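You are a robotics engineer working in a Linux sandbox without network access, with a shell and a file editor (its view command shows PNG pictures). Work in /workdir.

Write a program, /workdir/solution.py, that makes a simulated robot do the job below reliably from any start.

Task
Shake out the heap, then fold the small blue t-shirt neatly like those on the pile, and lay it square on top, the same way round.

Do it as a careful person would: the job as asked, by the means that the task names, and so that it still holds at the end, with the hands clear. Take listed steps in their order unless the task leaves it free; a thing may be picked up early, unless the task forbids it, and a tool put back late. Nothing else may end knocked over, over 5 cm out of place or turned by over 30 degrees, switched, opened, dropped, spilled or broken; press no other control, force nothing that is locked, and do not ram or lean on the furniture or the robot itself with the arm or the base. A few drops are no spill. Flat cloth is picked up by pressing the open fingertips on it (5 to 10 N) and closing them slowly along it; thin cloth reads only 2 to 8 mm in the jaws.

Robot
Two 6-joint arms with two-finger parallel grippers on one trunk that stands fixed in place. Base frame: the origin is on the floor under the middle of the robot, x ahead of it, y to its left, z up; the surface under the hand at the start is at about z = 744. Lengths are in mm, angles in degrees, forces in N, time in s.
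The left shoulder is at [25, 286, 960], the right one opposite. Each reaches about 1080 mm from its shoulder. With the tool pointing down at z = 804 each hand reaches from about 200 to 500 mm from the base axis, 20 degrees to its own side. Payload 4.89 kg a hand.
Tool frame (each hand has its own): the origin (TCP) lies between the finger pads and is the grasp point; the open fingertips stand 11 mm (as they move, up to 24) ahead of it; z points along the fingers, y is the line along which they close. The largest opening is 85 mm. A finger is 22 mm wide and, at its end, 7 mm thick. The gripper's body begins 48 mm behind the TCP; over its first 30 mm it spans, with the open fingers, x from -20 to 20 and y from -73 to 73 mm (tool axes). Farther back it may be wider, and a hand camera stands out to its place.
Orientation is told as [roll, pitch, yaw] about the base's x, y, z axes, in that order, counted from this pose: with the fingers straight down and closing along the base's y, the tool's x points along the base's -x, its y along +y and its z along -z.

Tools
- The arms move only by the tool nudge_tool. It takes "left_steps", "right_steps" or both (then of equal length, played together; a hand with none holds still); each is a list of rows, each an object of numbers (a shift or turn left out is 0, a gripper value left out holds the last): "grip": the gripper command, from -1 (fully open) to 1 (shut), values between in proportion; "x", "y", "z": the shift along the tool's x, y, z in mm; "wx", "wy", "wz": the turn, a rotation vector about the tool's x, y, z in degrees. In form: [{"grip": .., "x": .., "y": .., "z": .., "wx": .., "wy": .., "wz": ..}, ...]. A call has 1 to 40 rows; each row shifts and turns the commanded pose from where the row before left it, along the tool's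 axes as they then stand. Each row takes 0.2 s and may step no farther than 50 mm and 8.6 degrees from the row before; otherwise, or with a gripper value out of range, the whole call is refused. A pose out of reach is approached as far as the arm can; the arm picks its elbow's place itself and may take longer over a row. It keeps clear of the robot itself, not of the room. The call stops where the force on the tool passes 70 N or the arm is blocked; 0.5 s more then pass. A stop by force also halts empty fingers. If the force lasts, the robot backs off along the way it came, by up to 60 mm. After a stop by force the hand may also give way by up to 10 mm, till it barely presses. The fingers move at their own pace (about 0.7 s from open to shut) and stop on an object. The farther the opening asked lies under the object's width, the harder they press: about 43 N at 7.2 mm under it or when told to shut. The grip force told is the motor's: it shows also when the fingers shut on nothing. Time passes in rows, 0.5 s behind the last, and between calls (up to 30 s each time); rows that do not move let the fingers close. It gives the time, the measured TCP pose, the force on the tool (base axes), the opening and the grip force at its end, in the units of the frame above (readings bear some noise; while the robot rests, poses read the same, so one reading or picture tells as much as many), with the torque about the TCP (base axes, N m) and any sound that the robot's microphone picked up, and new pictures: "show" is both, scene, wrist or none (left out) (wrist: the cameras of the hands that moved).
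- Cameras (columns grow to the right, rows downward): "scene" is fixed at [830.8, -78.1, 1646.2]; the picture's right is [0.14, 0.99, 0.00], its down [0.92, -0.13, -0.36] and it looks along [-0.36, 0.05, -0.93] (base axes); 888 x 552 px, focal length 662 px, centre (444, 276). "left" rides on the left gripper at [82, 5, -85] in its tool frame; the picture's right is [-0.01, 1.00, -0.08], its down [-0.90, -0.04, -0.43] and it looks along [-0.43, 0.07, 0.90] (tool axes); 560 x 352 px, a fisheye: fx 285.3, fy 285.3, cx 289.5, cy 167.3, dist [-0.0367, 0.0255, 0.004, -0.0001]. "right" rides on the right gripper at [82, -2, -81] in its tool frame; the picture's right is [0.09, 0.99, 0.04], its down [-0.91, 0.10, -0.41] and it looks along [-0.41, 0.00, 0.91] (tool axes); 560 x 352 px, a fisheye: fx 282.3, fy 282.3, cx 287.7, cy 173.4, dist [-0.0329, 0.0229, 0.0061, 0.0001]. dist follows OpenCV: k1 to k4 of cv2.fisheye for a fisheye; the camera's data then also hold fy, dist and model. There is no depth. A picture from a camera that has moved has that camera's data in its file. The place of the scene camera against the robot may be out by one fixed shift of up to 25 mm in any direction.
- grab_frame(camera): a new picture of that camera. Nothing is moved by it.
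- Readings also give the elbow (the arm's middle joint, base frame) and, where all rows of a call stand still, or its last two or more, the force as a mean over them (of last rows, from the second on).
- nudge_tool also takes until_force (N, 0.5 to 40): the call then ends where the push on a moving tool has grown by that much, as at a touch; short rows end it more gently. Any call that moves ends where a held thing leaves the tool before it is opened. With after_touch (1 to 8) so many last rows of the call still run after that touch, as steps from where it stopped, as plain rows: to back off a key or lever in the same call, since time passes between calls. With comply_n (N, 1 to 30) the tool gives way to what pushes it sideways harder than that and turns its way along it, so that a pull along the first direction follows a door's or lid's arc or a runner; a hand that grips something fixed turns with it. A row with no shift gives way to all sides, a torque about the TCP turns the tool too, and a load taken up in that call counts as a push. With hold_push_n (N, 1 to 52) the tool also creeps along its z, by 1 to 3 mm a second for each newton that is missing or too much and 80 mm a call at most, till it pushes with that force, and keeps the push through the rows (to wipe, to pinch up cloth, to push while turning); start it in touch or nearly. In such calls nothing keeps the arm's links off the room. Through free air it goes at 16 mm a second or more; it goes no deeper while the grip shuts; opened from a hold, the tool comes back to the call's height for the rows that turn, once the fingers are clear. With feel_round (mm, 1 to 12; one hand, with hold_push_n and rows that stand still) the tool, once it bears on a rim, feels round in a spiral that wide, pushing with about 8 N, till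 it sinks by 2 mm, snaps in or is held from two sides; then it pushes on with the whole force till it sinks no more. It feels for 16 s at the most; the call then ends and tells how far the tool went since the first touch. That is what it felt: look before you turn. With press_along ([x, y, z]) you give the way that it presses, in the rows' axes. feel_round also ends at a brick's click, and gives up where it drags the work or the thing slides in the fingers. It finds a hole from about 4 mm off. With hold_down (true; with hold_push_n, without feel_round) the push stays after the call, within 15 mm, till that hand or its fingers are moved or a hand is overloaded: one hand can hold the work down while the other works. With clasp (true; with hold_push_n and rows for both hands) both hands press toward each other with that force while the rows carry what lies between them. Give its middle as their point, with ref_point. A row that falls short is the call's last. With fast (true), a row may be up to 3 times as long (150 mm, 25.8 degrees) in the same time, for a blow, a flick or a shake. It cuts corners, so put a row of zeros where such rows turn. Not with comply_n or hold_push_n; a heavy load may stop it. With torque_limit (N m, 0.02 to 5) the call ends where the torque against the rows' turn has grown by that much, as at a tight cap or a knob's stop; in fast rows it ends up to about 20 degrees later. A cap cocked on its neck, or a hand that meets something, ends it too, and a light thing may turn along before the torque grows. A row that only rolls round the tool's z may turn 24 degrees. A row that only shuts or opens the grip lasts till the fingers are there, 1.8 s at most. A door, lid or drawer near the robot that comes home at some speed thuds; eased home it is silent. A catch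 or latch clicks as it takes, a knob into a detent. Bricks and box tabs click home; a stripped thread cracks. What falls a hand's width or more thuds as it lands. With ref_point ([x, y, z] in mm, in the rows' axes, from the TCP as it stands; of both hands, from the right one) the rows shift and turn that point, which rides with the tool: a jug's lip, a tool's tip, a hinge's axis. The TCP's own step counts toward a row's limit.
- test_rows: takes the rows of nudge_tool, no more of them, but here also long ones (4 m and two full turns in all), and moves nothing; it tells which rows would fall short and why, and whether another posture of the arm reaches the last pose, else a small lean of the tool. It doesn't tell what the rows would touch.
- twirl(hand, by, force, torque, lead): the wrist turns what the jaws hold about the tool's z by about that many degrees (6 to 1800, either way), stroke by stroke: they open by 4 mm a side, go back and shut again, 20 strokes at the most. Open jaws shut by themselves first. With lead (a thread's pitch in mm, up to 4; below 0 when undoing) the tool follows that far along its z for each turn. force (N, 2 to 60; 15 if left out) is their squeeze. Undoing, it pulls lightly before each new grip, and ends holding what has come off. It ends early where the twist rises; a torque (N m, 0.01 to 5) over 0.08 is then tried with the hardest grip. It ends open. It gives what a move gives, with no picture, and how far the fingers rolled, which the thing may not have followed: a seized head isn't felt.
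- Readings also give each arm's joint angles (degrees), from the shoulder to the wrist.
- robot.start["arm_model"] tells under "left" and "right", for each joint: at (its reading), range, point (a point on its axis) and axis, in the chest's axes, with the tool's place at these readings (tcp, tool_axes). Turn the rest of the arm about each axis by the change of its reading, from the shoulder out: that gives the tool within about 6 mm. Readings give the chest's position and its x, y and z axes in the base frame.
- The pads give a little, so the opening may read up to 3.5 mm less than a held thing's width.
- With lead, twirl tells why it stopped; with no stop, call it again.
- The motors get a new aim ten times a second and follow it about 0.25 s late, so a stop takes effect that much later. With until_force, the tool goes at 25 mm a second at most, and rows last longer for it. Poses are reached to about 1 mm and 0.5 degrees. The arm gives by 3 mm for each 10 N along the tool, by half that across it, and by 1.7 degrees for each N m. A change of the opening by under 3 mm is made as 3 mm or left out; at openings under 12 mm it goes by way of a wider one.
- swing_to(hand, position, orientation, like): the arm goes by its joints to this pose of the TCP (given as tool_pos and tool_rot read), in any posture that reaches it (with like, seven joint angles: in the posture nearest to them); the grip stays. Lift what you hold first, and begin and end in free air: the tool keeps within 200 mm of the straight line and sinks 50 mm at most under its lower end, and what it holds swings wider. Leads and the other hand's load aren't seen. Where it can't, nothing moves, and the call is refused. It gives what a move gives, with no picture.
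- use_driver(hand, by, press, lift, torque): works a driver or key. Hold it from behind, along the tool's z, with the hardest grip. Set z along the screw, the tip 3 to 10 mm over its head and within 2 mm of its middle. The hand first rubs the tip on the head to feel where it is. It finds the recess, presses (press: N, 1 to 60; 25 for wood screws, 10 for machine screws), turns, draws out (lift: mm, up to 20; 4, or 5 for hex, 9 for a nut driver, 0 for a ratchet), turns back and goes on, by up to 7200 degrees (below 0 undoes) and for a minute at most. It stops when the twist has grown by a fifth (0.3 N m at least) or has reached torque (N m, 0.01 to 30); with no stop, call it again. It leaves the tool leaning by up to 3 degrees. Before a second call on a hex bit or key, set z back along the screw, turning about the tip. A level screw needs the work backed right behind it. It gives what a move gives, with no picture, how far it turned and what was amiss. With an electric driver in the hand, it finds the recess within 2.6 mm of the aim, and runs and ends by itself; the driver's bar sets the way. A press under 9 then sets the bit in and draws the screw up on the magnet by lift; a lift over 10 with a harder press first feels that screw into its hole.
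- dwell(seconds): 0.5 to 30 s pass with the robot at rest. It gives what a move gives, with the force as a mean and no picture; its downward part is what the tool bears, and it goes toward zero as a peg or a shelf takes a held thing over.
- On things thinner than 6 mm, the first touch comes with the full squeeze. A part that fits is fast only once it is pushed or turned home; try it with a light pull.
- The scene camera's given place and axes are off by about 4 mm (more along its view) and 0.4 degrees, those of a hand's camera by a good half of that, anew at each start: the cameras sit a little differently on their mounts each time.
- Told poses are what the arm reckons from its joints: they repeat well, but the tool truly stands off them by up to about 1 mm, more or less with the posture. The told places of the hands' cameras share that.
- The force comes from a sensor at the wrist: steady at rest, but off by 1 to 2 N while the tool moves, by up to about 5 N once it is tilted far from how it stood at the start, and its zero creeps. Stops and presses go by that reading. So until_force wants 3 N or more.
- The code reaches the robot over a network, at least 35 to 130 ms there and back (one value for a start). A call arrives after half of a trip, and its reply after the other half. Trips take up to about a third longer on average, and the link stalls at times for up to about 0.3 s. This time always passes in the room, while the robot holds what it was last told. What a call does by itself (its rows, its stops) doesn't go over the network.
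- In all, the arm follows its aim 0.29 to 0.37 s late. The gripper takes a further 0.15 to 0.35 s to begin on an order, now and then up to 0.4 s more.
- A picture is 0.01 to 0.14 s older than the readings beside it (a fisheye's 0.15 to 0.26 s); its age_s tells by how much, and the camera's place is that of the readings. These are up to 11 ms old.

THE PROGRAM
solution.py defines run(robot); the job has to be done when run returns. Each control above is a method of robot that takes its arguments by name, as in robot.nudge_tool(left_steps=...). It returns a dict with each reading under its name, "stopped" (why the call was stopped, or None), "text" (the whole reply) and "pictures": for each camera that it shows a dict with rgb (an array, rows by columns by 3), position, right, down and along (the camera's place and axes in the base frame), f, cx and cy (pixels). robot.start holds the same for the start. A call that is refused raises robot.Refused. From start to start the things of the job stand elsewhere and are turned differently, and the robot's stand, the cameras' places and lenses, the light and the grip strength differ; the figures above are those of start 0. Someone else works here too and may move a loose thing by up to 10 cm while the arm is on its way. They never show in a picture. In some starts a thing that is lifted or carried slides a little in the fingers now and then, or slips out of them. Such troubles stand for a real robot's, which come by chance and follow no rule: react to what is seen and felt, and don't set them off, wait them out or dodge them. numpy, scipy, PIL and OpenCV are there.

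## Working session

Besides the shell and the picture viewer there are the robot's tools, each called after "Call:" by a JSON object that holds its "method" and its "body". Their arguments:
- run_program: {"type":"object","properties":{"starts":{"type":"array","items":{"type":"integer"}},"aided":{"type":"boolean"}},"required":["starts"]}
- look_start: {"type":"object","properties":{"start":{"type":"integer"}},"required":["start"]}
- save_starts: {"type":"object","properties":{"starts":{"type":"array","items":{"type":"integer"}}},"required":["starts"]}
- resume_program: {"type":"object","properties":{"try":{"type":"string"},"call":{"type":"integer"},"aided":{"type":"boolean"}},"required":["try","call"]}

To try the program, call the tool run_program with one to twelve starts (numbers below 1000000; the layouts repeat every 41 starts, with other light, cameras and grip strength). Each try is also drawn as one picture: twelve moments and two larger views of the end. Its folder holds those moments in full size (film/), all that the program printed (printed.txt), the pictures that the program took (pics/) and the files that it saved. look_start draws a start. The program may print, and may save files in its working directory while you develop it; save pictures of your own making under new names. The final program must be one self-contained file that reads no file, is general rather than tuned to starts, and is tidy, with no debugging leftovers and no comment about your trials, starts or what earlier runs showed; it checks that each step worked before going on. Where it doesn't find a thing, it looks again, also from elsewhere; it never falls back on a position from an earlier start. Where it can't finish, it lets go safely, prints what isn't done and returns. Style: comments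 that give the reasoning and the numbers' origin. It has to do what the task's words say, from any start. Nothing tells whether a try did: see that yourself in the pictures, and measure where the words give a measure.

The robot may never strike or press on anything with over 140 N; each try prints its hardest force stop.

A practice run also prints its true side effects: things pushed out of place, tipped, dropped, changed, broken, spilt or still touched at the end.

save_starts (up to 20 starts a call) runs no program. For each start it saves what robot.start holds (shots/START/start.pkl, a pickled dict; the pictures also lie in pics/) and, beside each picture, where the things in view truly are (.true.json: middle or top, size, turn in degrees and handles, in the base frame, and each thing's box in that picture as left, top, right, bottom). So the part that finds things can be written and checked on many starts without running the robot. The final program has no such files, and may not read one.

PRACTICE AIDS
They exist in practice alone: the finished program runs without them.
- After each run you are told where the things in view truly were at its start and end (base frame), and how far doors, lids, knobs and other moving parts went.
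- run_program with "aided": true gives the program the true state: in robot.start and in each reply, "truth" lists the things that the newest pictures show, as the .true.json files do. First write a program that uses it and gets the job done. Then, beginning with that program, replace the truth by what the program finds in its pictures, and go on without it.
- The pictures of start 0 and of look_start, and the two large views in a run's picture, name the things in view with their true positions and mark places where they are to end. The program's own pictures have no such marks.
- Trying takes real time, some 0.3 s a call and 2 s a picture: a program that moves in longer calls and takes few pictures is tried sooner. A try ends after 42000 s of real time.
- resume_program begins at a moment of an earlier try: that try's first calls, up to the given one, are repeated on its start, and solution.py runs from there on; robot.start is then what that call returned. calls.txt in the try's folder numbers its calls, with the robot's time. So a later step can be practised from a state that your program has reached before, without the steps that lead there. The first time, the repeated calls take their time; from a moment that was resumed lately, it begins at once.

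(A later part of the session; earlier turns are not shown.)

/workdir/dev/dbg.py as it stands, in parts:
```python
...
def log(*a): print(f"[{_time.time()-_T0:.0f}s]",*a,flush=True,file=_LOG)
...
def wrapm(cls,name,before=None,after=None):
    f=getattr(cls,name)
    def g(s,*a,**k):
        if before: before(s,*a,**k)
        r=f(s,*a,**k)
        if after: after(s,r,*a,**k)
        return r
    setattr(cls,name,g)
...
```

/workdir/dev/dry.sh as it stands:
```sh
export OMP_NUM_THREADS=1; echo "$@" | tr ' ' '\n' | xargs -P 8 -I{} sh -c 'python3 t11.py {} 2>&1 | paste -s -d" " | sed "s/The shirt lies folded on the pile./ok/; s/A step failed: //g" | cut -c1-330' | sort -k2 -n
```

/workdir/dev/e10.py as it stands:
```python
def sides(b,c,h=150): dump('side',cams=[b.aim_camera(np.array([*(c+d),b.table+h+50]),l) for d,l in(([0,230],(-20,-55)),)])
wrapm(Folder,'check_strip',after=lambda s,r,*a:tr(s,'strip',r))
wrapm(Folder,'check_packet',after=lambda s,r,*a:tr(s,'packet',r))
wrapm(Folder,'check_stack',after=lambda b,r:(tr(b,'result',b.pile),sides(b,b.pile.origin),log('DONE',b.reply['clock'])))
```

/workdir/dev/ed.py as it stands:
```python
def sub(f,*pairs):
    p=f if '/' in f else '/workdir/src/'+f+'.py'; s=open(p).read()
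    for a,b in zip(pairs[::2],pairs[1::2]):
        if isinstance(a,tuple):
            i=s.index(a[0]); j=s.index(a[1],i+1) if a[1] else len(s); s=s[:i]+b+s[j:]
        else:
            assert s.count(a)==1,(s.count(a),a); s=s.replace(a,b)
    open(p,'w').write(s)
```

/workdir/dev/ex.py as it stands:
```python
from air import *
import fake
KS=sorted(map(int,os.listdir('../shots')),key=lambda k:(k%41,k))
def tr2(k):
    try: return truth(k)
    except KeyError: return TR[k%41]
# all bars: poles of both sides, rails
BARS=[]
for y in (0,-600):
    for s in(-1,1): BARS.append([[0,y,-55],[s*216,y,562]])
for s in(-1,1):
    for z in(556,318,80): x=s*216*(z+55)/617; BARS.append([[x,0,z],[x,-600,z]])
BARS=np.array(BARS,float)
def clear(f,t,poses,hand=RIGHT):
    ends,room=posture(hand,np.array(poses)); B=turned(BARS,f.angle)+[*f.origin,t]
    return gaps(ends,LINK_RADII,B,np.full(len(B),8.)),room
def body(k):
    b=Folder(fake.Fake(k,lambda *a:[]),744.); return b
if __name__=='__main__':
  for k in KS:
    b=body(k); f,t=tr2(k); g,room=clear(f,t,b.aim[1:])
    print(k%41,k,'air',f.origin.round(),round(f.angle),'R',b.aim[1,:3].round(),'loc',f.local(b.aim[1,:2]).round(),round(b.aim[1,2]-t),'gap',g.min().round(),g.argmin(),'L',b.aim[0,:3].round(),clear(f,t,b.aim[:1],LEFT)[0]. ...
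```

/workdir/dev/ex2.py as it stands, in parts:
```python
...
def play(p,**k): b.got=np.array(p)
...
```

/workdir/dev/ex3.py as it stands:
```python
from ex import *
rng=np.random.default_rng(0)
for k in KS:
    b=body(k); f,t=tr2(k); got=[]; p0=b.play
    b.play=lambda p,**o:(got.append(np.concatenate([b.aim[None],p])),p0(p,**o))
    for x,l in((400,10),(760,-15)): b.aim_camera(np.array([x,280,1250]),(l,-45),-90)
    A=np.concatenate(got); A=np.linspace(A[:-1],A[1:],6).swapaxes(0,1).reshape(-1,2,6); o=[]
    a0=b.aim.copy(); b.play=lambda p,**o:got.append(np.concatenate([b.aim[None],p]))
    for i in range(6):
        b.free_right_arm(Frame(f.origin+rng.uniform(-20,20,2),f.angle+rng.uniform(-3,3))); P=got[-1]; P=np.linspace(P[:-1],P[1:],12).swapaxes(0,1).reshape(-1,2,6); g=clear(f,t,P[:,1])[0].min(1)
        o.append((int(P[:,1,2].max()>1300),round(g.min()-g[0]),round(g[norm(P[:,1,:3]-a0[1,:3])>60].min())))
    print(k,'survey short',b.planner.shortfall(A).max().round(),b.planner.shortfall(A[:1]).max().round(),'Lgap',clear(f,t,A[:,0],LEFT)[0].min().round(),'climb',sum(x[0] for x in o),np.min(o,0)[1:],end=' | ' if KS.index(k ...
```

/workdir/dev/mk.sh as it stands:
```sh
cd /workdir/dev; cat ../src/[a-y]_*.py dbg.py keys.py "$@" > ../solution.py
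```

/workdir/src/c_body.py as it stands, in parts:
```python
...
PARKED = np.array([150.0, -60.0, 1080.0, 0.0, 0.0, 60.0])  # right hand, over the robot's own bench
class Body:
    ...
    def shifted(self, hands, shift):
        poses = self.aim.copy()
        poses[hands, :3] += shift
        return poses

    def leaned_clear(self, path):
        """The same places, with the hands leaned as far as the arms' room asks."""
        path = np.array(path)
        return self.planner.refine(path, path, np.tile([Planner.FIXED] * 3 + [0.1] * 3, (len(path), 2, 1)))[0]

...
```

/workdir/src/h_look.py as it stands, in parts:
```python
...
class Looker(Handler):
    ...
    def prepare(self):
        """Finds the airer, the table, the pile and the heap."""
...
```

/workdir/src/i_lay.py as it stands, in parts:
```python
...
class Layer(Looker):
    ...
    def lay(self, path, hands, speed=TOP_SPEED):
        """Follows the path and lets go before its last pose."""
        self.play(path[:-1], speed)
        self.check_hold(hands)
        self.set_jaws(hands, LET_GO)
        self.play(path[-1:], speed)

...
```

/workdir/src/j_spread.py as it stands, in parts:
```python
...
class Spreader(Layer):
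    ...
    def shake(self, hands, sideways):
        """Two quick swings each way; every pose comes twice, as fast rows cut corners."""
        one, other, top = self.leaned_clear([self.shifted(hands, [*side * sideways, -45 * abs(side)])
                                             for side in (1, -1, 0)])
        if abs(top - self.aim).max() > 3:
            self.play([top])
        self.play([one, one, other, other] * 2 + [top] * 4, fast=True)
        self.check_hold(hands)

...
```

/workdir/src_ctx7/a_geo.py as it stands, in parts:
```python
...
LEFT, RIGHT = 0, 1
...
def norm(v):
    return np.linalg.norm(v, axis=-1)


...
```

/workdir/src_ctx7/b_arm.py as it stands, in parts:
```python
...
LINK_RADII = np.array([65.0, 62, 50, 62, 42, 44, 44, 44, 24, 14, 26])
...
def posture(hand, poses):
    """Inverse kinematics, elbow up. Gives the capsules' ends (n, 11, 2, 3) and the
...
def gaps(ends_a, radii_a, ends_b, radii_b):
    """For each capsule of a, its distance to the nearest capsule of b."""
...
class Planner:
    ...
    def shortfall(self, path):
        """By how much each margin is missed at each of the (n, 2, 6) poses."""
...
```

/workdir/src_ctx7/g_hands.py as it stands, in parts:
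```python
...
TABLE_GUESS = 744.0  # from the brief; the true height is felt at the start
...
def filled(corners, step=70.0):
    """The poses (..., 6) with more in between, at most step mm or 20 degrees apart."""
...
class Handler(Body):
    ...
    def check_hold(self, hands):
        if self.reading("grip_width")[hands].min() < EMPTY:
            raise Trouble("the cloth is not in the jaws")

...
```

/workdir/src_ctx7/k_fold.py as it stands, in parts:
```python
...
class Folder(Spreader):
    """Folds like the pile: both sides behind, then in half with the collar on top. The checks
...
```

```bash
cd /workdir/dev; PYTHONPATH=. python3 - <<'E'
from ed import sub
sub('h_look',('        climb = [[','        self.play(self.leaned'),'''        climb = [hand, [*middle, hand[2] + 90, 0, 0, 0], [*middle, high, 0, 0, 0],
                 [*PARKED[:2], high, *PARKED[3:]], PARKED]
        back = [hand, (hand + PARKED) / 2 + [0, 30, 60, 0, 0, 0], PARKED]

        def clearance(stops):  # past the first 60 mm, where every way is tight
            return gaps(posture(RIGHT, filled(stops, 10)[6:])[0], LINK_RADII, bars, 0).min()

        # An error of the airer's place takes from the room beside a pole, but not from that over a rail.
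        stops = back if clearance(back) - 25 > clearance(climb) else climb
''')
E
for i in 0 1 2; do OMP_NUM_THREADS=1 python3 ex2.py $i | head -7 | tail -5; done; OMP_NUM_THREADS=1 python3 ex3.py | sed 's/survey short 0.0 0.0 Lgap [0-9.]* //g' | paste -s -d' '
```

```text
[[  49. -173.  -59.  238.   -1.  -50.    4.   15.   -0.    0.   12.    0.  625.  -85.]
 [   2.  -73.  241.  271.   16.   14.    4.    9.   -0.    0.   16.    0.  641. -399.]
 [   2. -123.  124.  348.   11.    9.    5.    4.   20.    0.    0.    0.  662. -272.]
 [   0.    5. -267.  332.    0.    0.    4.    0.   -0.    0.    8.    0.  657.  -96.]
 [   0.  -50.  208.  329.    3.    3.    4.    0.   20.    0.    0.    0.  608. -325.]
[[  46. -170.  -60.  241.   -3.  -50.    4.   23.   -0.    0.   23.    0.  728. -189.]
 [  44.  -83. -207.  238.   -5.  -50.    4.   11.   -0.    0.   15.    0.  701. -174.]
 [  18. -113.   33.  342.   -4.  -21.    8.   16.   20.    0.    0.    0.  576. -138.]
 [  13.   52.   58.  348.    8.   -5.   10.   34.   20.    0.    0.    0.  575. -152.]
 [   5. -184.   64.  239.    2.   -3.    5.    5.   20.    0.    0.    0.  652. -153.]
[[  15.  -98.   42.  348.    1.  -14.    8.   16.   20.    0.    0.    0.  720. -184.]
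 [  15.   -9.   58.  348.   21.    5.   10.   22.   20.    0.    0.    0.  590. -162.]
 [   6.  -75.  199.  236.    2.   -3.    4.   18.   -0.    0.   17.    0.  681. -373.]
 [   3. -119.   57.  348.    2.   -2.    8.   10.   20.    0.    0.    0.  633. -196.]
 [   2. -190.   55.  247.   -3.   -5.    5.    4.   20.    0.    0.    0.  616. -270.]
0 climb 0 [ 0 72] | 1 climb 0 [ 0 62] 2 climb 6 [ 0 37] | 3 climb 6 [ 0 48] 44 climb 0 [ 0 71] | 4 climb 6 [ 0 42] 5 climb 0 [  0 126] | 6 climb 0 [ 0 72] 7 climb 0 [ 0 59] | 8 climb 0 [ 0 77] 9 climb 0 [ 0 84] | 10 climb 0 [ 0 66] 11 climb 6 [ 0 46] | 12 climb 6 [ 0 41] 53 climb 0 [ 0 70] | 13 climb 6 [ 0 49] 14 climb 0 [ 0 61] | 15 climb 0 [ 0 54] 16 climb 6 [ 0 34] | 17 climb 0 [ 0 67] 18 climb 6 [ 0 30] | 19 climb 0 [ 0 81] 20 climb 0 [ 0 71] | 21 climb 6 [ 0 40] 62 climb 6 [ 0 41] | 103 climb 6 [ 0 42] 144 climb 6 [ 0 48] | 185 climb 6 [ 0 42] 226 climb 6 [ 0 39] | 267 climb 6 [ 0 31] 308 climb 6 [ 0 40] | 349 climb 6 [ 0 21] 22 climb 0 [ 0 75] | 23 climb 0 [ 0 80] 24 climb 0 [ 0 52] | 25 climb 0 [ 0 75] 26 climb 0 [ 0 56] | 67 climb 0 [ 0 57] 108 climb 0 [ 0 58] | 27 climb 0 [ 0 76] 68 climb 0 [ 0 78] | 109 climb 0 [  0 101] 28 climb 6 [ 0 33] | 29 climb 0 [ 0 82] 30 climb 6 [ 0 54] | 71 climb 6 [ 0 45] 112 climb 6 [ 0 53] | 153 climb 6 [ 0 52] 194 climb 6 [ 0 27] | 235 climb 6 [ 0 50] 276 climb 6 [ 0 43] | 
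```

```bash
cd /workdir/dev; grep -v "^ \|^$" ../runs/021_start112/log.txt | grep -B22 "4829s" | cut -c1-230 | grep -v "plan (" | tail -8;  grep -v "^ \|^$" ../runs/021_start112/log.txt | grep -A6 "4829s" | cut -c1-230; cat dbg.py | head -60
```

```text
[4770s]   clk 689.0 n=2  L [653.9, 244.5, 802.8, 2.1, 30.8, 0.9] F[-0.8, 0.1, 0.9] w26.2 R [367.7, 244.4, 801.8, 5.3, 33.8, 91.1] F[0.0, 0.1, 0.5] w25.8 
[4776s]   clk 692.2 n=11  L [519.7, 459.8, 1042.6, -24.0, -0.1, -0.1] F[-1.6, -0.8, -1.6] w85.1 R [151.6, -59.4, 1079.0, -0.0, 0.1, 60.1] F[-0.2, -0.4, 0.6] w25.8 
[4779s]   clk 695.1 n=4  L [577.4, 461.0, 1071.7, 3.8, 0.1, -0.1] F[0.2, -0.3, 0.7] w85.1 R [149.8, -60.1, 1079.9, -0.1, 0.0, 60.1] F[0.1, 0.1, 0.5] w25.8 
[4780s] dump 17 look
[4781s] HEM turned True area 96260.0 print 64.0 whole True [2.2, 7.6] [[25.0, 155.0], [2.0, -151.0]]
[4781s] ACT hem 696.2 [True]
[4828s]   clk 727.6 n=26  L [479.2, 432.4, 1039.4, 8.4, -1.9, 6.8] F[1.0, 0.1, 1.1] w31.9 R [654.6, 258.9, 803.8, 26.1, -21.9, 146.6] F[-1.0, 0.3, -0.3] w31.9 
[4829s] TROUBLE a hand fell short of its aim Traceback (most recent call last):
[4829s] TROUBLE a hand fell short of its aim Traceback (most recent call last):
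<run_path>.Trouble: a hand fell short of its aim
[4831s]   clk 731.3 n=1  L [479.1, 432.2, 1039.5, 8.4, -1.9, 6.7] F[0.7, 0.5, 1.0] w25.8 R [654.7, 258.8, 804.0, 26.1, -21.9, 146.6] F[-0.9, 0.3, -0.4] w25.8 
[4832s]   clk 732.5 n=2  R [654.9, 259.1, 873.2, 26.1, -21.9, 146.6] F[-0.9, 0.0, -0.5] w25.8 
[4835s]   clk 736.9 n=17  L [514.8, 399.5, 1043.7, -24.0, 0.2, 0.1] F[-1.8, -0.9, -0.4] w85.1 R [151.2, -58.4, 1081.9, -0.1, -0.2, 59.9] F[0.2, -0.1, 0.5] w25.8 
[4838s]   clk 739.8 n=4  L [571.8, 399.0, 1072.4, 3.7, -0.2, -0.0] F[0.3, 0.1, 0.5] w85.1 R [150.0, -59.8, 1080.4, -0.1, -0.2, 59.9] F[0.6, -0.2, 0.5] w25.8 
[4840s] dump 18 look
# ---- development logging
import time as _time, pickle as _pickle, os as _os, traceback as _tb
_LOG=open("log.txt","w"); _T0=_time.time(); _N=[0]; _TRUTH={}; _B=[None]; LENIENT=[]
np.set_printoptions(precision=1,suppress=True,linewidth=200)
def log(*a): print(f"[{_time.time()-_T0:.0f}s]",*a,flush=True,file=_LOG)
def _note(r):
    for t in r.get('truth') or []:
        if t['name'].startswith('small'): _TRUTH['shirt']=t
    P=[t for t in r.get('truth') or [] if t['name'].startswith('folded')]
    if P: _TRUTH['pile']=P
def dump(tag,**k):
    _N[0]+=1; _pickle.dump(dict(k,truth=dict(_TRUTH)),open(f'd{_N[0]:03d}_{tag}.pkl','wb')); log('dump',_N[0],tag)
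def wrapm(cls,name,before=None,after=None):
    f=getattr(cls,name)
    def g(s,*a,**k):
        if before: before(s,*a,**k)
        r=f(s,*a,**k)
        if after: after(s,r,*a,**k)
        return r
    setattr(cls,name,g)
def _sent(s,_,rows,**o):
    _B[0]=s; r=s.reply; H=list(rows); m=s.measured()
    log(f"  clk {r['clock']} n={len(rows[H[0]])} {o or ''}",*[f"{'LR'[h]} {m[h].round(1).tolist()} F{s.reading('force')[h].tolist()} w{s.reading('grip_width')[h]}" for h in H],(r['stopped'] or '')[:70])
wrapm(Body,'send',after=_sent)
def _pic(s,camera):
    _B[0]=s; r=s.robot.grab_frame(camera=camera); _note(r); return r['pictures'][camera]
Body.picture=_pic
wrapm(Looker,'shots',after=lambda s,r,*a:dump('look',shots=r,table=s.table))
wrapm(Looker,'pile_moved',after=lambda s,r,*a:r and log('pile_moved'))
wrapm(Body,'in_reach',after=lambda s,ok,path:ok or log('NOT IN REACH',path[[len(path)//2,-1]].round().tolist()))
wrapm(Handler,'plan_carry',after=lambda s,p,*a,**k:log('plan',p and (round(p[0]),p[1][[1,-2]].round().astype(int).tolist())))
def hook(s,tag): dump('hang_'+tag,left=s.picture('left'),right=s.picture('right'),scene=s.picture('scene'),aim=s.aim.copy())
def tr(b,tag,f=None):
    t=_TRUTH.get('shirt'); f=f or Frame([0,0],0); g=lambda P:np.c_[f.local(np.array(P)[:,:2]),np.array(P)[:,2]-b.table].round().astype(int).tolist()
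    if t: log('TR',tag,'top',round(t['top_z']-b.table),'own',g(t['own_corners']),'neck,c',g([t['neck'],t['centre']]),'box',g(t['corners']))
    if tag=='result' and 'pile' in _TRUTH: log('TR pile',[(g([p['centre']]),g(p['corners'])) for p in _TRUTH['pile']])
wrapm(Looker,'find_pile',after=lambda s,r,*a:log('PILE',r[0].origin,*[round(float(x),1) for x in(r[0].angle,r[0].length,r[0].width,r[1])],'fill',round(r[0].fill,2),'print',r[0].printed.mean(0)))
wrapm(Looker,'prepare',after=lambda s,r:(log('table',s.table,'bars',vars(s.planner.airer)),_pickle.dump(dict(table=s.table,airer=vars(s.planner.airer),pile=vars(s.pile),top=s.pile_top,shift=None),open('state.pkl','wb'))))
wrapm(Spreader,'find_hem',after=lambda s,r,shirt,last:log('HEM',last,bool(r),'area',shirt.area,'print',shirt.print_area,'whole',shirt.whole,[round(float(m[0]),1) for m in shirt.matches(HEM)[:2]],r and _TRUTH and r.local(np.array(_TRUTH['shirt']['own_corners'])[:2,:2]).round().tolist()))
def _act(name): return lambda s,*a,**k:log('ACT',name,s.reply['clock'])
for _n,_l in dict(draw_out='draw',spread_roughly='rough',fold_first_side='first',fold_second_side='second',fold_in_half='half',stack='carry').items(): wrapm(Folder,_n,before=_act(_l))
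wrapm(Folder,'spread_by_hem',before=lambda s,sh,hem,l,fl:log('ACT','hem' if l is HEM_LAYING else 'swap',s.reply['clock'],fl))
wrapm(Folder,'recover',before=lambda s,t:log('TROUBLE',t,_tb.format_exc()))
_dm=demand
def demand(what,**l):
    log('CHECK',what,*[f"{n}={v:.0f}{'' if a<=v<=b else '!'}" for n,(v,a,b) in l.items()])
    if not any(w in what for w in LENIENT): _dm(what,**l)
```

```bash
cd /workdir/dev; PYTHONPATH=. python3 - <<'E'
from ed import sub
sub('j_spread',('        one, other, top = self.leaned','        self.check_hold(hands)'),'''        swings = self.leaned_clear([self.shifted(hands, [*side * sideways, -45]) for side in (1, -1)])
        # A swing is left out where the arms are so cramped that a hand would have to lean much for it.
        one, other = (pose if norm((pose - self.aim)[:, 3:]).max() < 10 else self.aim for pose in swings)
        self.play([one, one, other, other] * 2 + [self.aim] * 4, fast=True)
''')
E
cat > e15.py <<'E'
def _pl(s,path,*a,**k):
    if k.get('fast'):
        p=np.array(path)[[0,2]]; log('plan','S'+'/'.join(f"{norm((q-s.aim)[:,3:]).max():.0f}:{s.planner.shortfall(q[None]).max():.0f}" if abs(q-s.aim).max()>0 else 'X' for q in p))
wrapm(Body,'play',before=_pl)
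E
sh mk.sh e10.py e15.py; time sh dry.sh 0 8 21 26 30; grep -h "fast" -B1 ../runs/021_start{61,67,90,220,21,62,71}/log.txt | grep -v "^--" | sed 's/F\[[^]]*\]//g' | cut -c1-150 | head -40
```

```text
--- 0 ok draw 2 S0:0/0:0 rough 24 S7:0/6:0 swap 24 S0:0/0:0 hem 55 S6:0/5:0 swap 17 S0:0/0:0 hem 59 S7:0/6:0 first 60 second None 77 half 247 carry 71 72 []
--- 8 ok draw 2 S0:0/0:0 rough 17 S7:0/6:0 swap 25 S0:0/0:0 hem 92 S9:0/8:0 swap 188 S0:0/0:0 hem 98 S8:0/7:0 first 140 second 112 half 397 carry 98 113 []
--- 21 ok draw 2 S0:0/0:0 rough 96 SX/X swap 195 S2:0/1:0 hem 358 247 SX/9:0 swap 961 950 943 995 965 1101 922 935 927 S1:0/1:0 hem 505 401 563 464 486 513 395 527 420 S8:0/7:0 first 370 341 None None None None 206 second 179 half None None 874 carry 966 382 []
--- 26 ok draw 2 S0:0/0:0 rough 3 S0:0/0:0 swap 7 S0:0/0:0 hem 9 S3:0/2:0 swap 9 S0:0/0:0 hem 9 S2:0/2:0 first 51 second 31 half 83 carry 69 71 []
--- 30 ok draw 2 S0:0/0:0 rough 99 SX/X swap 184 S0:0/0:0 hem 324 260 S7:0/6:0 swap 952 979 953 984 965 976 952 955 953 S1:0/0:0 hem 467 454 597 522 781 595 419 506 542 SX/X first 203 second 158 half None None 961 carry 517 695 []
[264s]   clk 62.8 n=15  L [559.7, 327.6, 1308.2, -0.4, 0.3, -30.9]  w3.6 R [150.2, -60.1, 1080.0, -0.2, -0.1, 60.1]  w85.1 
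[302s]   clk 65.9 n=12 {'fast': True} L [559.7, 327.3, 1308.6, -0.4, 0.3, -30.9]  w3.6 
[664s]   clk 104.5 n=1  L [258.2, 589.3, 1098.7, -8.5, 7.4, 8.1]  w4.5 R [334.3, 153.8, 1098.6, -0.5, -5.6, 7.1]  w2.5 
[702s]   clk 107.6 n=12 {'fast': True} L [257.6, 588.8, 1098.6, -8.6, 7.4, 7.9]  w4.5 R [334.0, 153.8, 1098.5, -0.5, -5.9, 7.3]  w2.5 
[922s]   clk 138.2 n=3  L [654.3, 435.1, 1133.5, 3.1, -0.3, 10.4]  w2.5 R [372.1, 384.6, 1131.5, -2.0, 21.9, 9.4]  w3.1 
[959s]   clk 141.3 n=12 {'fast': True} L [654.7, 434.7, 1133.3, 3.5, -0.5, 10.4]  w2.5 R [371.8, 384.3, 1131.7, -2.0, 21.9, 9.4]  w3.1 
[1191s]   clk 178.6 n=1  L [311.6, 579.1, 1155.0, -0.3, 8.1, -99.8]  w2.5 R [260.7, 299.1, 1149.9, 1.7, -2.4, -101.0]  w2.5 
[1221s]   clk 181.8 n=12 {'fast': True} L [312.0, 578.5, 1155.4, -0.4, 7.8, -100.1]  w2.5 R [260.7, 299.5, 1149.5, 1.9, -2.3, -100.9]  w2.5 
[1412s]   clk 214.8 n=3  L [655.4, 434.1, 1132.4, 5.3, 0.6, 11.0]  w3.1 R [370.0, 384.6, 1130.7, -0.3, 19.8, 10.4]  w2.8 
[1439s]   clk 218.0 n=12 {'fast': True} L [655.1, 434.0, 1132.5, 5.5, 0.5, 11.0]  w3.1 R [370.1, 385.0, 1130.7, -0.3, 19.8, 10.4]  w2.8 
[1665s]   clk 252.6 n=1  L [312.6, 579.6, 1153.3, -0.9, 7.8, -100.3]  w2.8 R [261.2, 296.7, 1150.2, 2.3, -2.2, -100.8]  w3.6 
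[1697s]   clk 255.9 n=12 {'fast': True} L [312.3, 579.6, 1153.2, -1.0, 7.8, -100.4]  w2.8 R [261.1, 297.0, 1149.4, 2.0, -2.1, -101.1]  w3.6 
[2822s]   clk 446.5 n=17  L [559.9, 329.9, 1309.2, 0.2, 0.2, -56.2]  w3.6 
[2859s]   clk 449.6 n=12 {'fast': True} L [559.2, 329.8, 1308.5, 0.2, 0.0, -56.2]  w3.6 
[3055s]   clk 475.8 n=14  L [558.7, 333.2, 1310.4, 0.2, -0.6, -15.9]  w3.9 R [150.1, -60.1, 1080.3, -0.1, -0.1, 59.9]  w25.5 
[3082s]   clk 478.9 n=12 {'fast': True} L [559.2, 333.1, 1310.2, 0.2, -0.3, -15.9]  w3.9 
[3404s]   clk 518.5 n=1  L [248.5, 637.6, 1099.5, -4.7, -10.2, 8.8]  w3.1 R [334.0, 154.6, 1098.4, -3.1, 6.8, 36.4]  w3.9 
[3446s]   clk 521.6 n=12 {'fast': True} L [249.1, 637.4, 1099.0, -6.3, -10.9, 8.6]  w3.1 R [333.9, 154.2, 1099.2, -4.3, 8.1, 36.4]  w3.9 
[3683s]   clk 557.1 n=1  L [255.7, 602.5, 1099.9, -7.0, 7.8, 45.1]  w3.1 R [334.1, 154.0, 1098.8, -2.1, -2.2, -24.3]  w2.8 
[3752s]   clk 560.4 n=12 {'fast': True} L [255.1, 601.8, 1099.9, -7.3, 7.6, 45.0]  w3.1 R [333.6, 154.0, 1098.7, -2.4, -2.3, -24.3]  w2.8 
[4029s]   clk 597.3 n=3  L [654.7, 434.7, 1133.3, 3.7, -0.2, 10.8]  w2.5 R [372.1, 383.6, 1132.1, -1.7, 21.6, 10.3]  w3.6 
[4059s]   clk 600.4 n=12 {'fast': True} L [655.2, 435.2, 1133.6, 3.8, -0.2, 10.8]  w2.5 R [372.7, 383.3, 1131.2, -1.7, 21.5, 10.3]  w3.6 
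[4332s]   clk 638.5 n=1  L [310.9, 579.7, 1152.5, -0.2, 7.4, 80.5]  w3.1 R [261.8, 296.3, 1151.8, 1.3, -2.4, 80.2]  w2.8 
[4364s]   clk 641.7 n=12 {'fast': True} L [310.9, 579.1, 1152.7, -0.2, 7.5, 80.6]  w3.1 R [261.3, 296.0, 1152.1, 1.3, -2.2, 80.1]  w2.8 
[5531s]   clk 843.3 n=17  L [560.0, 330.2, 1308.5, -0.1, 0.0, -56.0]  w4.5 
[5557s]   clk 846.5 n=12 {'fast': True} L [560.0, 330.2, 1308.3, -0.3, 0.2, -56.0]  w4.5 
[5714s]   clk 873.3 n=14  L [558.4, 331.5, 1309.7, 0.0, -0.1, 4.6]  w3.9 R [150.1, -60.0, 1079.9, 0.2, 0.2, 60.1]  w26.3 
[5736s]   clk 876.4 n=12 {'fast': True} L [558.6, 331.5, 1309.8, 0.0, -0.1, 4.6]  w3.9 
[5952s]   clk 913.2 n=1  L [250.8, 629.9, 1099.6, -5.5, 8.0, 11.9]  w3.6 R [334.1, 154.3, 1098.6, -2.2, -2.9, 6.4]  w2.5 
[5982s]   clk 916.4 n=12 {'fast': True} L [250.5, 629.0, 1099.4, -6.6, 10.2, 12.2]  w3.6 R [334.2, 153.9, 1099.5, -4.7, -3.5, 5.6]  w2.5 
[6211s]   clk 951.5 n=1  L [257.2, 593.7, 1099.2, -6.9, 5.5, 43.6]  w3.6 R [333.6, 154.1, 1098.7, -2.7, -2.4, -24.5]  w2.8 
[6246s]   clk 954.6 n=12 {'fast': True} L [257.0, 594.2, 1098.8, -7.1, 5.9, 43.6]  w3.6 R [333.8, 154.3, 1097.9, -3.1, -2.7, -24.5]  w2.8 
[6454s]   clk 994.6 n=3  L [654.9, 432.7, 1133.8, 3.7, -0.3, 9.6]  w3.1 R [369.6, 383.3, 1132.5, -0.7, 22.2, 9.3]  w3.1 
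[6479s]   clk 997.8 n=12 {'fast': True} L [655.4, 433.0, 1133.1, 3.6, -0.3, 9.6]  w3.1 R [369.6, 383.1, 1132.2, -1.0, 22.3, 9.3]  w3.1 
[6644s]   clk 1033.5 n=1  L [311.6, 579.2, 1154.7, -0.4, 8.3, -99.8]  w2.5 R [263.3, 297.9, 1154.0, 3.9, -2.6, -100.6]  w2.8 
[6665s]   clk 1036.7 n=12 {'fast': True} L [311.6, 579.1, 1154.1, -0.5, 8.4, -100.1]  w2.5 R [262.9, 297.3, 1153.5, 3.7, -2.4, -100.9]  w2.8 
[6811s]   clk 1069.7 n=3  L [654.7, 434.2, 1132.9, 7.1, 1.6, 10.6]  w3.1 R [370.9, 384.1, 1132.4, -0.3, 16.8, 10.8]  w3.1 
[6841s]   clk 1072.8 n=12 {'fast': True} L [654.3, 434.0, 1132.4, 7.1, 1.6, 10.6]  w3.1 R [371.9, 384.5, 1132.2, -0.3, 16.8, 10.8]  w3.1 
[7037s]   clk 1109.6 n=1  L [313.0, 581.0, 1153.9, -0.8, 7.8, -100.3]  w2.8 R [260.7, 296.7, 1151.1, 2.3, -2.5, -101.2]  w3.1 
[7060s]   clk 1112.8 n=12 {'fast': True} L [312.4, 581.2, 1153.3, -1.0, 7.6, -100.3]  w2.8 R [260.4, 296.8, 1150.7, 2.2, -2.4, -101.3]  w3.1 
real	1m56.821s
user	3m41.237s
sys	0m1.430s
```

```bash
cd /workdir/dev; PYTHONPATH=. python3 - <<'E'
from ed import sub
sub('j_spread','[:, 3:]).max() < 10 else','[:, 3:]).max() < 12 else',
'''        # A swing is left out where the arms are so cramped that a hand would have to lean much for it.''',
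'''        # Cramped arms leave out a swing for which a hand would lean by over half of what a fast row may turn.''')
E
cat > e16.py <<'E'
wrapm(Folder,'survey_airer',after=lambda b,r:log('AIRER',r.origin,round(r.angle,1)))
def run(robot):
    Folder(robot,TABLE_GUESS).prepare(); raise SystemExit
E
sh mk.sh e16.py; cat keys.py | head -20
```

```text
def _key(r): return int(norm(np.array([[628, 134, 335, -197], [627, 282, 343, -182], [532, 178, 574, -272], [630, 157, 669, -334], [592, 328, 637, -216], [527, 191, 354, -160], [659, 274, 353, -161], [644, 392, 444, -166], [524, 344, 358, -148], [516, 222, 367, -125], [519, 211, 366, -127], [602, 237, 592, -258], [670, 266, 626, -364], [532, 178, 577, -311], [519, 212, 343, -181], [534, 291, 343, -182], [638, 322, 650, -267], [619, 192, 354, -160], [535, 168, 651, -298], [540, 300, 362, -140]])-[*r.start['left_tool_pos'][:2],*r.start['right_tool_pos'][:2]]).argmin())
```

Call:
{"method": "run_program", "body": {"starts": [103,21,349,112,194,67,16,15,28,17,267,18], "aided": true}}

```text
start 103: the program ran to its end; ended at 64 s after 38 calls; force stops 0; side effects: none; picture: runs/023_start103/film.png
truly, at the start (base frame, mm): small blue t-shirt middle [787.0, 131.0, 765.0], its own corners (two of the hem, then the upper outer ends) [[836.0, 89.0, 758.0], [860.0, 142.0, 737.0], [730.0, 234.0, 739.0], [865.0, 108.0, 737.0]], the middle of its top edge [773.0, 126.0, 739.0], 20% lying open; guest towel middle [456.0, -314.0, 955.0], its own corners [[459.0, -166.0, 847.0], [431.0, -452.0, 852.0], [453.0, -451.0, 853.0], [480.0, -174.0, 858.0]], 7% lying open; hand towel middle [710.0, -384.0, 935.0], its own corners [[723.0, -244.0, 807.0], [688.0, -521.0, 813.0], [699.0, -515.0, 814.0],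 [729.0, -249.0, 818.0]], 6% lying open; wash cloth middle [644.0, -233.0, 767.0], its own corners [[651.0, -136.0, 704.0], [616.0, -323.0, 710.0], [654.0, -324.0, 714.0], [660.0, -136.0, 720.0]], 12% lying open; folded small t-shirt middle [449.0, 136.0, 766.0]; folded small t-shirt middle [447.0, 128.0, 746.0]; face flannel middle [782.0, -477.0, 1229.0], its own corners [[793.0, -353.0, 1161.0], [753.0, -597.0, 1164.0], [781.0, -597.0, 1168.0], [804.0, -355.0, 1170.0]], 11% lying open
truly, at the end (base frame, mm): small blue t-shirt middle [787.0, 131.0, 765.0], its own corners (two of the hem, then the upper outer ends) [[836.0, 89.0, 758.0], [860.0, 142.0, 737.0], [730.0, 234.0, 739.0], [865.0, 108.0, 737.0]], the middle of its top edge [773.0, 126.0, 739.0], 20% lying open; folded small t-shirt middle [449.0, 136.0, 766.0]; folded small t-shirt middle [447.0, 128.0, 746.0]; guest towel middle [456.0, -314.0, 955.0], its own corners [[459.0, -166.0, 847.0], [431.0, -452.0, 852.0], [453.0, -451.0, 853.0], [480.0, -174.0, 858.0]], 7% lying open

start 21: the program ran to its end; ended at 63 s after 38 calls; force stops 0; side effects: none; picture: runs/023_start21/film.png
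truly, at the start (base frame, mm): small blue t-shirt middle [787.0, 131.0, 765.0], its own corners (two of the hem, then the upper outer ends) [[836.0, 89.0, 758.0], [860.0, 142.0, 737.0], [730.0, 234.0, 739.0], [865.0, 108.0, 737.0]], the middle of its top edge [773.0, 126.0, 739.0], 20% lying open; guest towel middle [456.0, -314.0, 955.0], its own corners [[459.0, -166.0, 847.0], [431.0, -452.0, 852.0], [453.0, -451.0, 853.0], [480.0, -174.0, 858.0]], 7% lying open; hand towel middle [710.0, -384.0, 935.0], its own corners [[723.0, -244.0, 807.0], [688.0, -521.0, 813.0], [699.0, -515.0, 814.0], [729.0, -249.0, 818.0]], 6% lying open; wash cloth middle [644.0, -233.0, 767.0], its own corners [[651.0, -136.0, 704.0], [616.0, -323.0, 710.0], [654.0, -324.0, 714.0], [660.0, -136.0, 720.0]], 12% lying open; folded small t-shirt middle [449.0, 136.0, 766.0]; folded small t-shirt middle [447.0, 128.0, 746.0]
truly, at the end (base frame, mm): small blue t-shirt middle [787.0, 131.0, 765.0], its own corners (two of the hem, then the upper outer ends) [[836.0, 89.0, 758.0], [860.0, 142.0, 737.0], [730.0, 234.0, 739.0], [865.0, 108.0, 737.0]], the middle of its top edge [773.0, 126.0, 739.0], 20% lying open; folded small t-shirt middle [449.0, 136.0, 766.0]; folded small t-shirt middle [447.0, 128.0, 746.0]; guest towel middle [456.0, -314.0, 955.0], its own corners [[459.0, -166.0, 847.0], [431.0, -452.0, 852.0], [453.0, -451.0, 853.0], [480.0, -174.0, 858.0]], 7% lying open

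start 349: the program ran to its end; ended at 62 s after 38 calls; force stops 0; side effects: none; picture: runs/023_start349/film.png
truly, at the start (base frame, mm): small blue t-shirt middle [787.0, 131.0, 765.0], its own corners (two of the hem, then the upper outer ends) [[836.0, 89.0, 758.0], [860.0, 142.0, 737.0], [730.0, 234.0, 739.0], [865.0, 108.0, 737.0]], the middle of its top edge [773.0, 126.0, 739.0], 20% lying open; guest towel middle [456.0, -314.0, 955.0], its own corners [[459.0, -166.0, 847.0], [431.0, -452.0, 852.0], [453.0, -451.0, 853.0], [480.0, -174.0, 858.0]], 7% lying open; hand towel middle [710.0, -384.0, 935.0], its own corners [[723.0, -244.0, 807.0], [688.0, -521.0, 813.0], [699.0, -515.0, 814.0], [729.0, -249.0, 818.0]], 6% lying open; wash cloth middle [644.0, -233.0, 767.0], its own corners [[651.0, -136.0, 704.0], [616.0, -323.0, 710.0], [654.0, -324.0, 714.0], [660.0, -136.0, 720.0]], 12% lying open; folded small t-shirt middle [449.0, 136.0, 766.0]; folded small t-shirt middle [447.0, 128.0, 746.0]
truly, at the end (base frame, mm): small blue t-shirt middle [787.0, 131.0, 765.0], its own corners (two of the hem, then the upper outer ends) [[836.0, 89.0, 758.0], [860.0, 142.0, 737.0], [730.0, 234.0, 739.0], [865.0, 108.0, 737.0]], the middle of its top edge [773.0, 126.0, 739.0], 20% lying open; folded small t-shirt middle [449.0, 136.0, 766.0]; folded small t-shirt middle [447.0, 128.0, 746.0]; guest towel middle [456.0, -314.0, 955.0], its own corners [[459.0, -166.0, 847.0], [431.0, -452.0, 852.0], [453.0, -451.0, 853.0], [480.0, -174.0, 858.0]], 7% lying open

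start 112: the program ran to its end; ended at 66 s after 38 calls; force stops 0; side effects: none; picture: runs/023_start112/film.png
truly, at the start (base frame, mm): small blue t-shirt middle [759.0, 170.0, 765.0], its own corners (two of the hem, then the upper outer ends) [[723.0, 141.0, 735.0], [772.0, 152.0, 771.0], [845.0, 100.0, 734.0], [661.0, 212.0, 734.0]], the middle of its top edge [830.0, 152.0, 739.0], 19% lying open; hand towel middle [706.0, -387.0, 932.0], its own corners [[709.0, -246.0, 805.0], [693.0, -525.0, 810.0], [704.0, -519.0, 811.0], [716.0, -251.0, 816.0]], 6% lying open; guest towel middle [448.0, -335.0, 952.0], its own corners [[441.0, -187.0, 845.0], [433.0, -474.0, 849.0], [454.0, -471.0, 850.0], [462.0, -193.0, 855.0]], 7% lying open; face flannel middle [785.0, -476.0, 1226.0], its own corners [[787.0, -351.0, 1158.0], [764.0, -597.0, 1161.0], [791.0, -595.0, 1165.0], [798.0, -352.0, 1167.0]], 11% lying open; wash cloth middle [630.0, -241.0, 764.0], its own corners [[631.0, -144.0, 701.0], [608.0, -332.0, 707.0], [646.0, -332.0, 711.0], [639.0, -143.0, 717.0]], 12% lying open; folded small t-shirt middle [388.0, 105.0, 763.0]; folded small t-shirt middle [385.0, 97.0, 743.0]
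truly, at the end (base frame, mm): small blue t-shirt middle [759.0, 170.0, 765.0], its own corners (two of the hem, then the upper outer ends) [[723.0, 141.0, 735.0], [772.0, 152.0, 771.0], [845.0, 100.0, 734.0], [661.0, 212.0, 734.0]], the middle of its top edge [830.0, 152.0, 739.0], 19% lying open; folded small t-shirt middle [388.0, 105.0, 763.0]; folded small t-shirt middle [385.0, 97.0, 743.0]; guest towel middle [448.0, -335.0, 952.0], its own corners [[441.0, -187.0, 845.0], [433.0, -474.0, 849.0], [454.0, -471.0, 850.0], [462.0, -193.0, 855.0]], 7% lying open

start 194: the program ran to its end; ended at 63 s after 38 calls; force stops 0; side effects: none; picture: runs/023_start194/film.png
truly, at the start (base frame, mm): small blue t-shirt middle [759.0, 170.0, 765.0], its own corners (two of the hem, then the upper outer ends) [[723.0, 141.0, 735.0], [772.0, 152.0, 771.0], [845.0, 100.0, 734.0], [661.0, 212.0, 734.0]], the middle of its top edge [830.0, 152.0, 739.0], 19% lying open; guest towel middle [448.0, -335.0, 952.0], its own corners [[441.0, -187.0, 845.0], [433.0, -474.0, 849.0], [454.0, -471.0, 850.0], [462.0, -193.0, 855.0]], 7% lying open; hand towel middle [706.0, -387.0, 932.0], its own corners [[709.0, -246.0, 805.0], [693.0, -525.0, 810.0], [704.0, -519.0, 811.0], [716.0, -251.0, 816.0]], 6% lying open; wash cloth middle [630.0, -241.0, 764.0], its own corners [[631.0, -144.0, 701.0], [608.0, -332.0, 707.0], [646.0, -332.0, 711.0], [639.0, -143.0, 717.0]], 12% lying open; face flannel middle [785.0, -476.0, 1226.0], its own corners [[787.0, -351.0, 1158.0], [764.0, -597.0, 1161.0], [791.0, -595.0, 1165.0], [798.0, -352.0, 1167.0]], 11% lying open
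truly, at the end (base frame, mm): small blue t-shirt middle [759.0, 170.0, 765.0], its own corners (two of the hem, then the upper outer ends) [[723.0, 141.0, 735.0], [772.0, 152.0, 771.0], [845.0, 100.0, 734.0], [661.0, 212.0, 734.0]], the middle of its top edge [830.0, 152.0, 739.0], 19% lying open; folded small t-shirt middle [388.0, 105.0, 763.0]; folded small t-shirt middle [385.0, 97.0, 743.0]; guest towel middle [448.0, -335.0, 952.0], its own corners [[441.0, -187.0, 845.0], [433.0, -474.0, 849.0], [454.0, -471.0, 850.0], [462.0, -193.0, 855.0]], 7% lying open

start 67: the program ran to its end; ended at 53 s after 37 calls; force stops 0; side effects: none; picture: runs/023_start67/film.png
truly, at the start (base frame, mm): small blue t-shirt middle [759.0, -111.0, 764.0], its own corners (two of the hem, then the upper outer ends) [[790.0, -117.0, 737.0], [825.0, -176.0, 737.0], [789.0, -160.0, 802.0], [717.0, -120.0, 736.0]], the middle of its top edge [731.0, -91.0, 777.0], 21% lying open; folded small t-shirt middle [417.0, -167.0, 765.0]; folded small t-shirt middle [409.0, -165.0, 745.0]; guest towel middle [463.0, -621.0, 955.0], its own corners [[450.0, -473.0, 847.0], [453.0, -760.0, 851.0], [474.0, -757.0, 852.0], [471.0, -479.0, 857.0]], 7% lying open; wash cloth middle [641.0, -520.0, 767.0], its own corners [[638.0, -423.0, 703.0], [623.0, -612.0, 709.0], [661.0, -610.0, 713.0], [647.0, -422.0, 719.0]], 12% lying open
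truly, at the end (base frame, mm): small blue t-shirt middle [759.0, -111.0, 764.0], its own corners (two of the hem, then the upper outer ends) [[790.0, -117.0, 737.0], [825.0, -176.0, 737.0], [789.0, -160.0, 802.0], [717.0, -120.0, 736.0]], the middle of its top edge [731.0, -91.0, 777.0], 21% lying open; folded small t-shirt middle [417.0, -167.0, 765.0]; folded small t-shirt middle [409.0, -165.0, 745.0]

start 16: the program ran to its end; ended at 65 s after 38 calls; force stops 0; side effects: none; picture: runs/023_start16/film.png
truly, at the start (base frame, mm): small blue t-shirt middle [811.0, 93.0, 774.0], its own corners (two of the hem, then the upper outer ends) [[795.0, 125.0, 736.0], [846.0, 8.0, 736.0], [806.0, 17.0, 765.0], [750.0, 32.0, 736.0]], the middle of its top edge [760.0, 105.0, 818.0], 17% lying open; guest towel middle [504.0, -426.0, 954.0], its own corners [[486.0, -279.0, 846.0], [499.0, -566.0, 851.0], [520.0, -562.0, 851.0], [507.0, -284.0, 856.0]], 7% lying open; hand towel middle [765.0, -459.0, 934.0], its own corners [[758.0, -319.0, 806.0], [762.0, -598.0, 811.0], [772.0, -591.0, 812.0], [765.0, -323.0, 817.0]], 6% lying open; wash cloth middle [678.0, -319.0, 766.0], its own corners [[672.0, -222.0, 702.0], [663.0, -412.0, 708.0], [701.0, -408.0, 712.0], [680.0, -221.0, 718.0]], 12% lying open; face flannel middle [850.0, -542.0, 1227.0], its own corners [[843.0, -417.0, 1159.0], [838.0, -664.0, 1162.0], [865.0, -661.0, 1166.0], [854.0, -417.0, 1169.0]], 11% lying open; folded small t-shirt middle [415.0, 15.0, 765.0]
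truly, at the end (base frame, mm): small blue t-shirt middle [811.0, 93.0, 774.0], its own corners (two of the hem, then the upper outer ends) [[795.0, 125.0, 736.0], [846.0, 8.0, 736.0], [806.0, 17.0, 765.0], [750.0, 32.0, 736.0]], the middle of its top edge [760.0, 105.0, 818.0], 17% lying open; folded small t-shirt middle [415.0, 15.0, 765.0]; folded small t-shirt middle [410.0, 8.0, 744.0]

start 15: the program ran to its end; ended at 52 s after 37 calls; force stops 0; side effects: none; picture: runs/023_start15/film.png
truly, at the start (base frame, mm): small blue t-shirt middle [736.0, 107.0, 764.0], its own corners (two of the hem, then the upper outer ends) [[657.0, 103.0, 734.0], [729.0, 111.0, 734.0], [785.0, 9.0, 733.0], [681.0, 184.0, 733.0]], the middle of its top edge [819.0, 85.0, 737.0], 21% lying open; guest towel middle [481.0, -443.0, 951.0], its own corners [[469.0, -296.0, 843.0], [471.0, -583.0, 848.0], [492.0, -580.0, 849.0], [490.0, -301.0, 854.0]], 7% lying open; folded small t-shirt middle [474.0, 4.0, 762.0]; folded small t-shirt middle [476.0, -4.0, 742.0]
truly, at the end (base frame, mm): small blue t-shirt middle [736.0, 107.0, 764.0], its own corners (two of the hem, then the upper outer ends) [[657.0, 103.0, 734.0], [729.0, 111.0, 734.0], [785.0, 9.0, 733.0], [681.0, 184.0, 733.0]], the middle of its top edge [819.0, 85.0, 737.0], 21% lying open; folded small t-shirt middle [474.0, 4.0, 762.0]; folded small t-shirt middle [476.0, -4.0, 742.0]

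start 28: the program ran to its end; ended at 63 s after 38 calls; force stops 0; side effects: none; picture: runs/023_start28/film.png
truly, at the start (base frame, mm): small blue t-shirt middle [753.0, 39.0, 761.0], its own corners (two of the hem, then the upper outer ends) [[696.0, 54.0, 732.0], [756.0, 57.0, 747.0], [824.0, -36.0, 732.0], [736.0, 136.0, 732.0]], the middle of its top edge [842.0, 17.0, 747.0], 20% lying open; guest towel middle [485.0, -469.0, 950.0], its own corners [[483.0, -321.0, 842.0], [465.0, -608.0, 847.0], [486.0, -606.0, 848.0], [504.0, -328.0, 853.0]], 7% lying open; wash cloth middle [670.0, -382.0, 762.0], its own corners [[674.0, -284.0, 699.0], [645.0, -472.0, 704.0], [683.0, -473.0, 709.0], [683.0, -284.0, 715.0]], 12% lying open; hand towel middle [741.0, -530.0, 930.0], its own corners [[749.0, -390.0, 802.0], [723.0, -668.0, 808.0], [734.0, -662.0, 808.0], [755.0, -395.0, 813.0]], 6% lying open; folded small t-shirt middle [465.0, -14.0, 761.0]; folded small t-shirt middle [457.0, -15.0, 741.0]
truly, at the end (base frame, mm): small blue t-shirt middle [753.0, 39.0, 761.0], its own corners (two of the hem, then the upper outer ends) [[696.0, 54.0, 732.0], [756.0, 57.0, 747.0], [824.0, -36.0, 732.0], [736.0, 136.0, 732.0]], the middle of its top edge [842.0, 17.0, 747.0], 20% lying open; folded small t-shirt middle [465.0, -14.0, 761.0]; folded small t-shirt middle [457.0, -15.0, 741.0]

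start 17: the program ran to its end; ended at 54 s after 37 calls; force stops 0; side effects: none; picture: runs/023_start17/film.png
truly, at the start (base frame, mm): small blue t-shirt middle [752.0, 93.0, 777.0], its own corners (two of the hem, then the upper outer ends) [[761.0, 136.0, 744.0], [779.0, 85.0, 744.0], [758.0, -23.0, 744.0], [696.0, 134.0, 744.0]], the middle of its top edge [751.0, 63.0, 799.0], 18% lying open; guest towel middle [482.0, -453.0, 962.0], its own corners [[475.0, -305.0, 854.0], [467.0, -592.0, 859.0], [489.0, -589.0, 859.0], [496.0, -311.0, 865.0]], 7% lying open; folded small t-shirt middle [442.0, -4.0, 773.0]; folded small t-shirt middle [442.0, -13.0, 753.0]
truly, at the end (base frame, mm): small blue t-shirt middle [752.0, 93.0, 777.0], its own corners (two of the hem, then the upper outer ends) [[761.0, 136.0, 744.0], [779.0, 85.0, 744.0], [758.0, -23.0, 744.0], [696.0, 134.0, 744.0]], the middle of its top edge [751.0, 63.0, 799.0], 18% lying open; folded small t-shirt middle [442.0, -4.0, 773.0]; folded small t-shirt middle [442.0, -13.0, 753.0]

start 267: the program ran to its end; ended at 64 s after 38 calls; force stops 0; side effects: none; picture: runs/023_start267/film.png
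truly, at the start (base frame, mm): small blue t-shirt middle [787.0, 131.0, 765.0], its own corners (two of the hem, then the upper outer ends) [[836.0, 89.0, 758.0], [860.0, 142.0, 737.0], [730.0, 234.0, 739.0], [865.0, 108.0, 737.0]], the middle of its top edge [773.0, 126.0, 739.0], 20% lying open; guest towel middle [456.0, -314.0, 955.0], its own corners [[459.0, -166.0, 847.0], [431.0, -452.0, 852.0], [453.0, -451.0, 853.0], [480.0, -174.0, 858.0]], 7% lying open; hand towel middle [710.0, -384.0, 935.0], its own corners [[723.0, -244.0, 807.0], [688.0, -521.0, 813.0], [699.0, -515.0, 814.0], [729.0, -249.0, 818.0]], 6% lying open; wash cloth middle [644.0, -233.0, 767.0], its own corners [[651.0, -136.0, 704.0], [616.0, -323.0, 710.0], [654.0, -324.0, 714.0], [660.0, -136.0, 720.0]], 12% lying open; folded small t-shirt middle [449.0, 136.0, 766.0]; face flannel middle [782.0, -477.0, 1229.0], its own corners [[793.0, -353.0, 1161.0], [753.0, -597.0, 1164.0], [781.0, -597.0, 1168.0], [804.0, -355.0, 1170.0]], 11% lying open; folded small t-shirt middle [447.0, 128.0, 746.0]
truly, at the end (base frame, mm): small blue t-shirt middle [787.0, 131.0, 765.0], its own corners (two of the hem, then the upper outer ends) [[836.0, 89.0, 758.0], [860.0, 142.0, 737.0], [730.0, 234.0, 739.0], [865.0, 108.0, 737.0]], the middle of its top edge [773.0, 126.0, 739.0], 20% lying open; folded small t-shirt middle [449.0, 136.0, 766.0]; folded small t-shirt middle [447.0, 128.0, 746.0]; guest towel middle [456.0, -314.0, 955.0], its own corners [[459.0, -166.0, 847.0], [431.0, -452.0, 852.0], [453.0, -451.0, 853.0], [480.0, -174.0, 858.0]], 7% lying open

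start 18: the program ran to its end; ended at 68 s after 38 calls; force stops 0; side effects: none; picture: runs/023_start18/film.png
truly, at the start (base frame, mm): small blue t-shirt middle [740.0, 59.0, 762.0], its own corners (two of the hem, then the upper outer ends) [[795.0, 95.0, 734.0], [759.0, 34.0, 754.0], [696.0, 124.0, 733.0], [796.0, -33.0, 733.0]], the middle of its top edge [643.0, 69.0, 735.0], 21% lying open; guest towel middle [472.0, -474.0, 951.0], its own corners [[467.0, -326.0, 843.0], [455.0, -613.0, 848.0], [477.0, -610.0, 849.0], [488.0, -332.0, 854.0]], 7% lying open; hand towel middle [730.0, -529.0, 931.0], its own corners [[734.0, -389.0, 803.0], [715.0, -667.0, 809.0], [726.0, -661.0, 810.0], [741.0, -393.0, 814.0]], 6% lying open; wash cloth middle [655.0, -382.0, 763.0], its own corners [[657.0, -285.0, 700.0], [632.0, -474.0, 706.0], [670.0, -473.0, 710.0], [666.0, -285.0, 716.0]], 12% lying open; folded small t-shirt middle [407.0, -14.0, 762.0]; folded small t-shirt middle [400.0, -19.0, 742.0]
truly, at the end (base frame, mm): small blue t-shirt middle [740.0, 59.0, 762.0], its own corners (two of the hem, then the upper outer ends) [[795.0, 95.0, 734.0], [759.0, 34.0, 754.0], [696.0, 124.0, 733.0], [796.0, -33.0, 733.0]], the middle of its top edge [643.0, 69.0, 735.0], 21% lying open; folded small t-shirt middle [407.0, -14.0, 762.0]; folded small t-shirt middle [400.0, -19.0, 742.0]
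```

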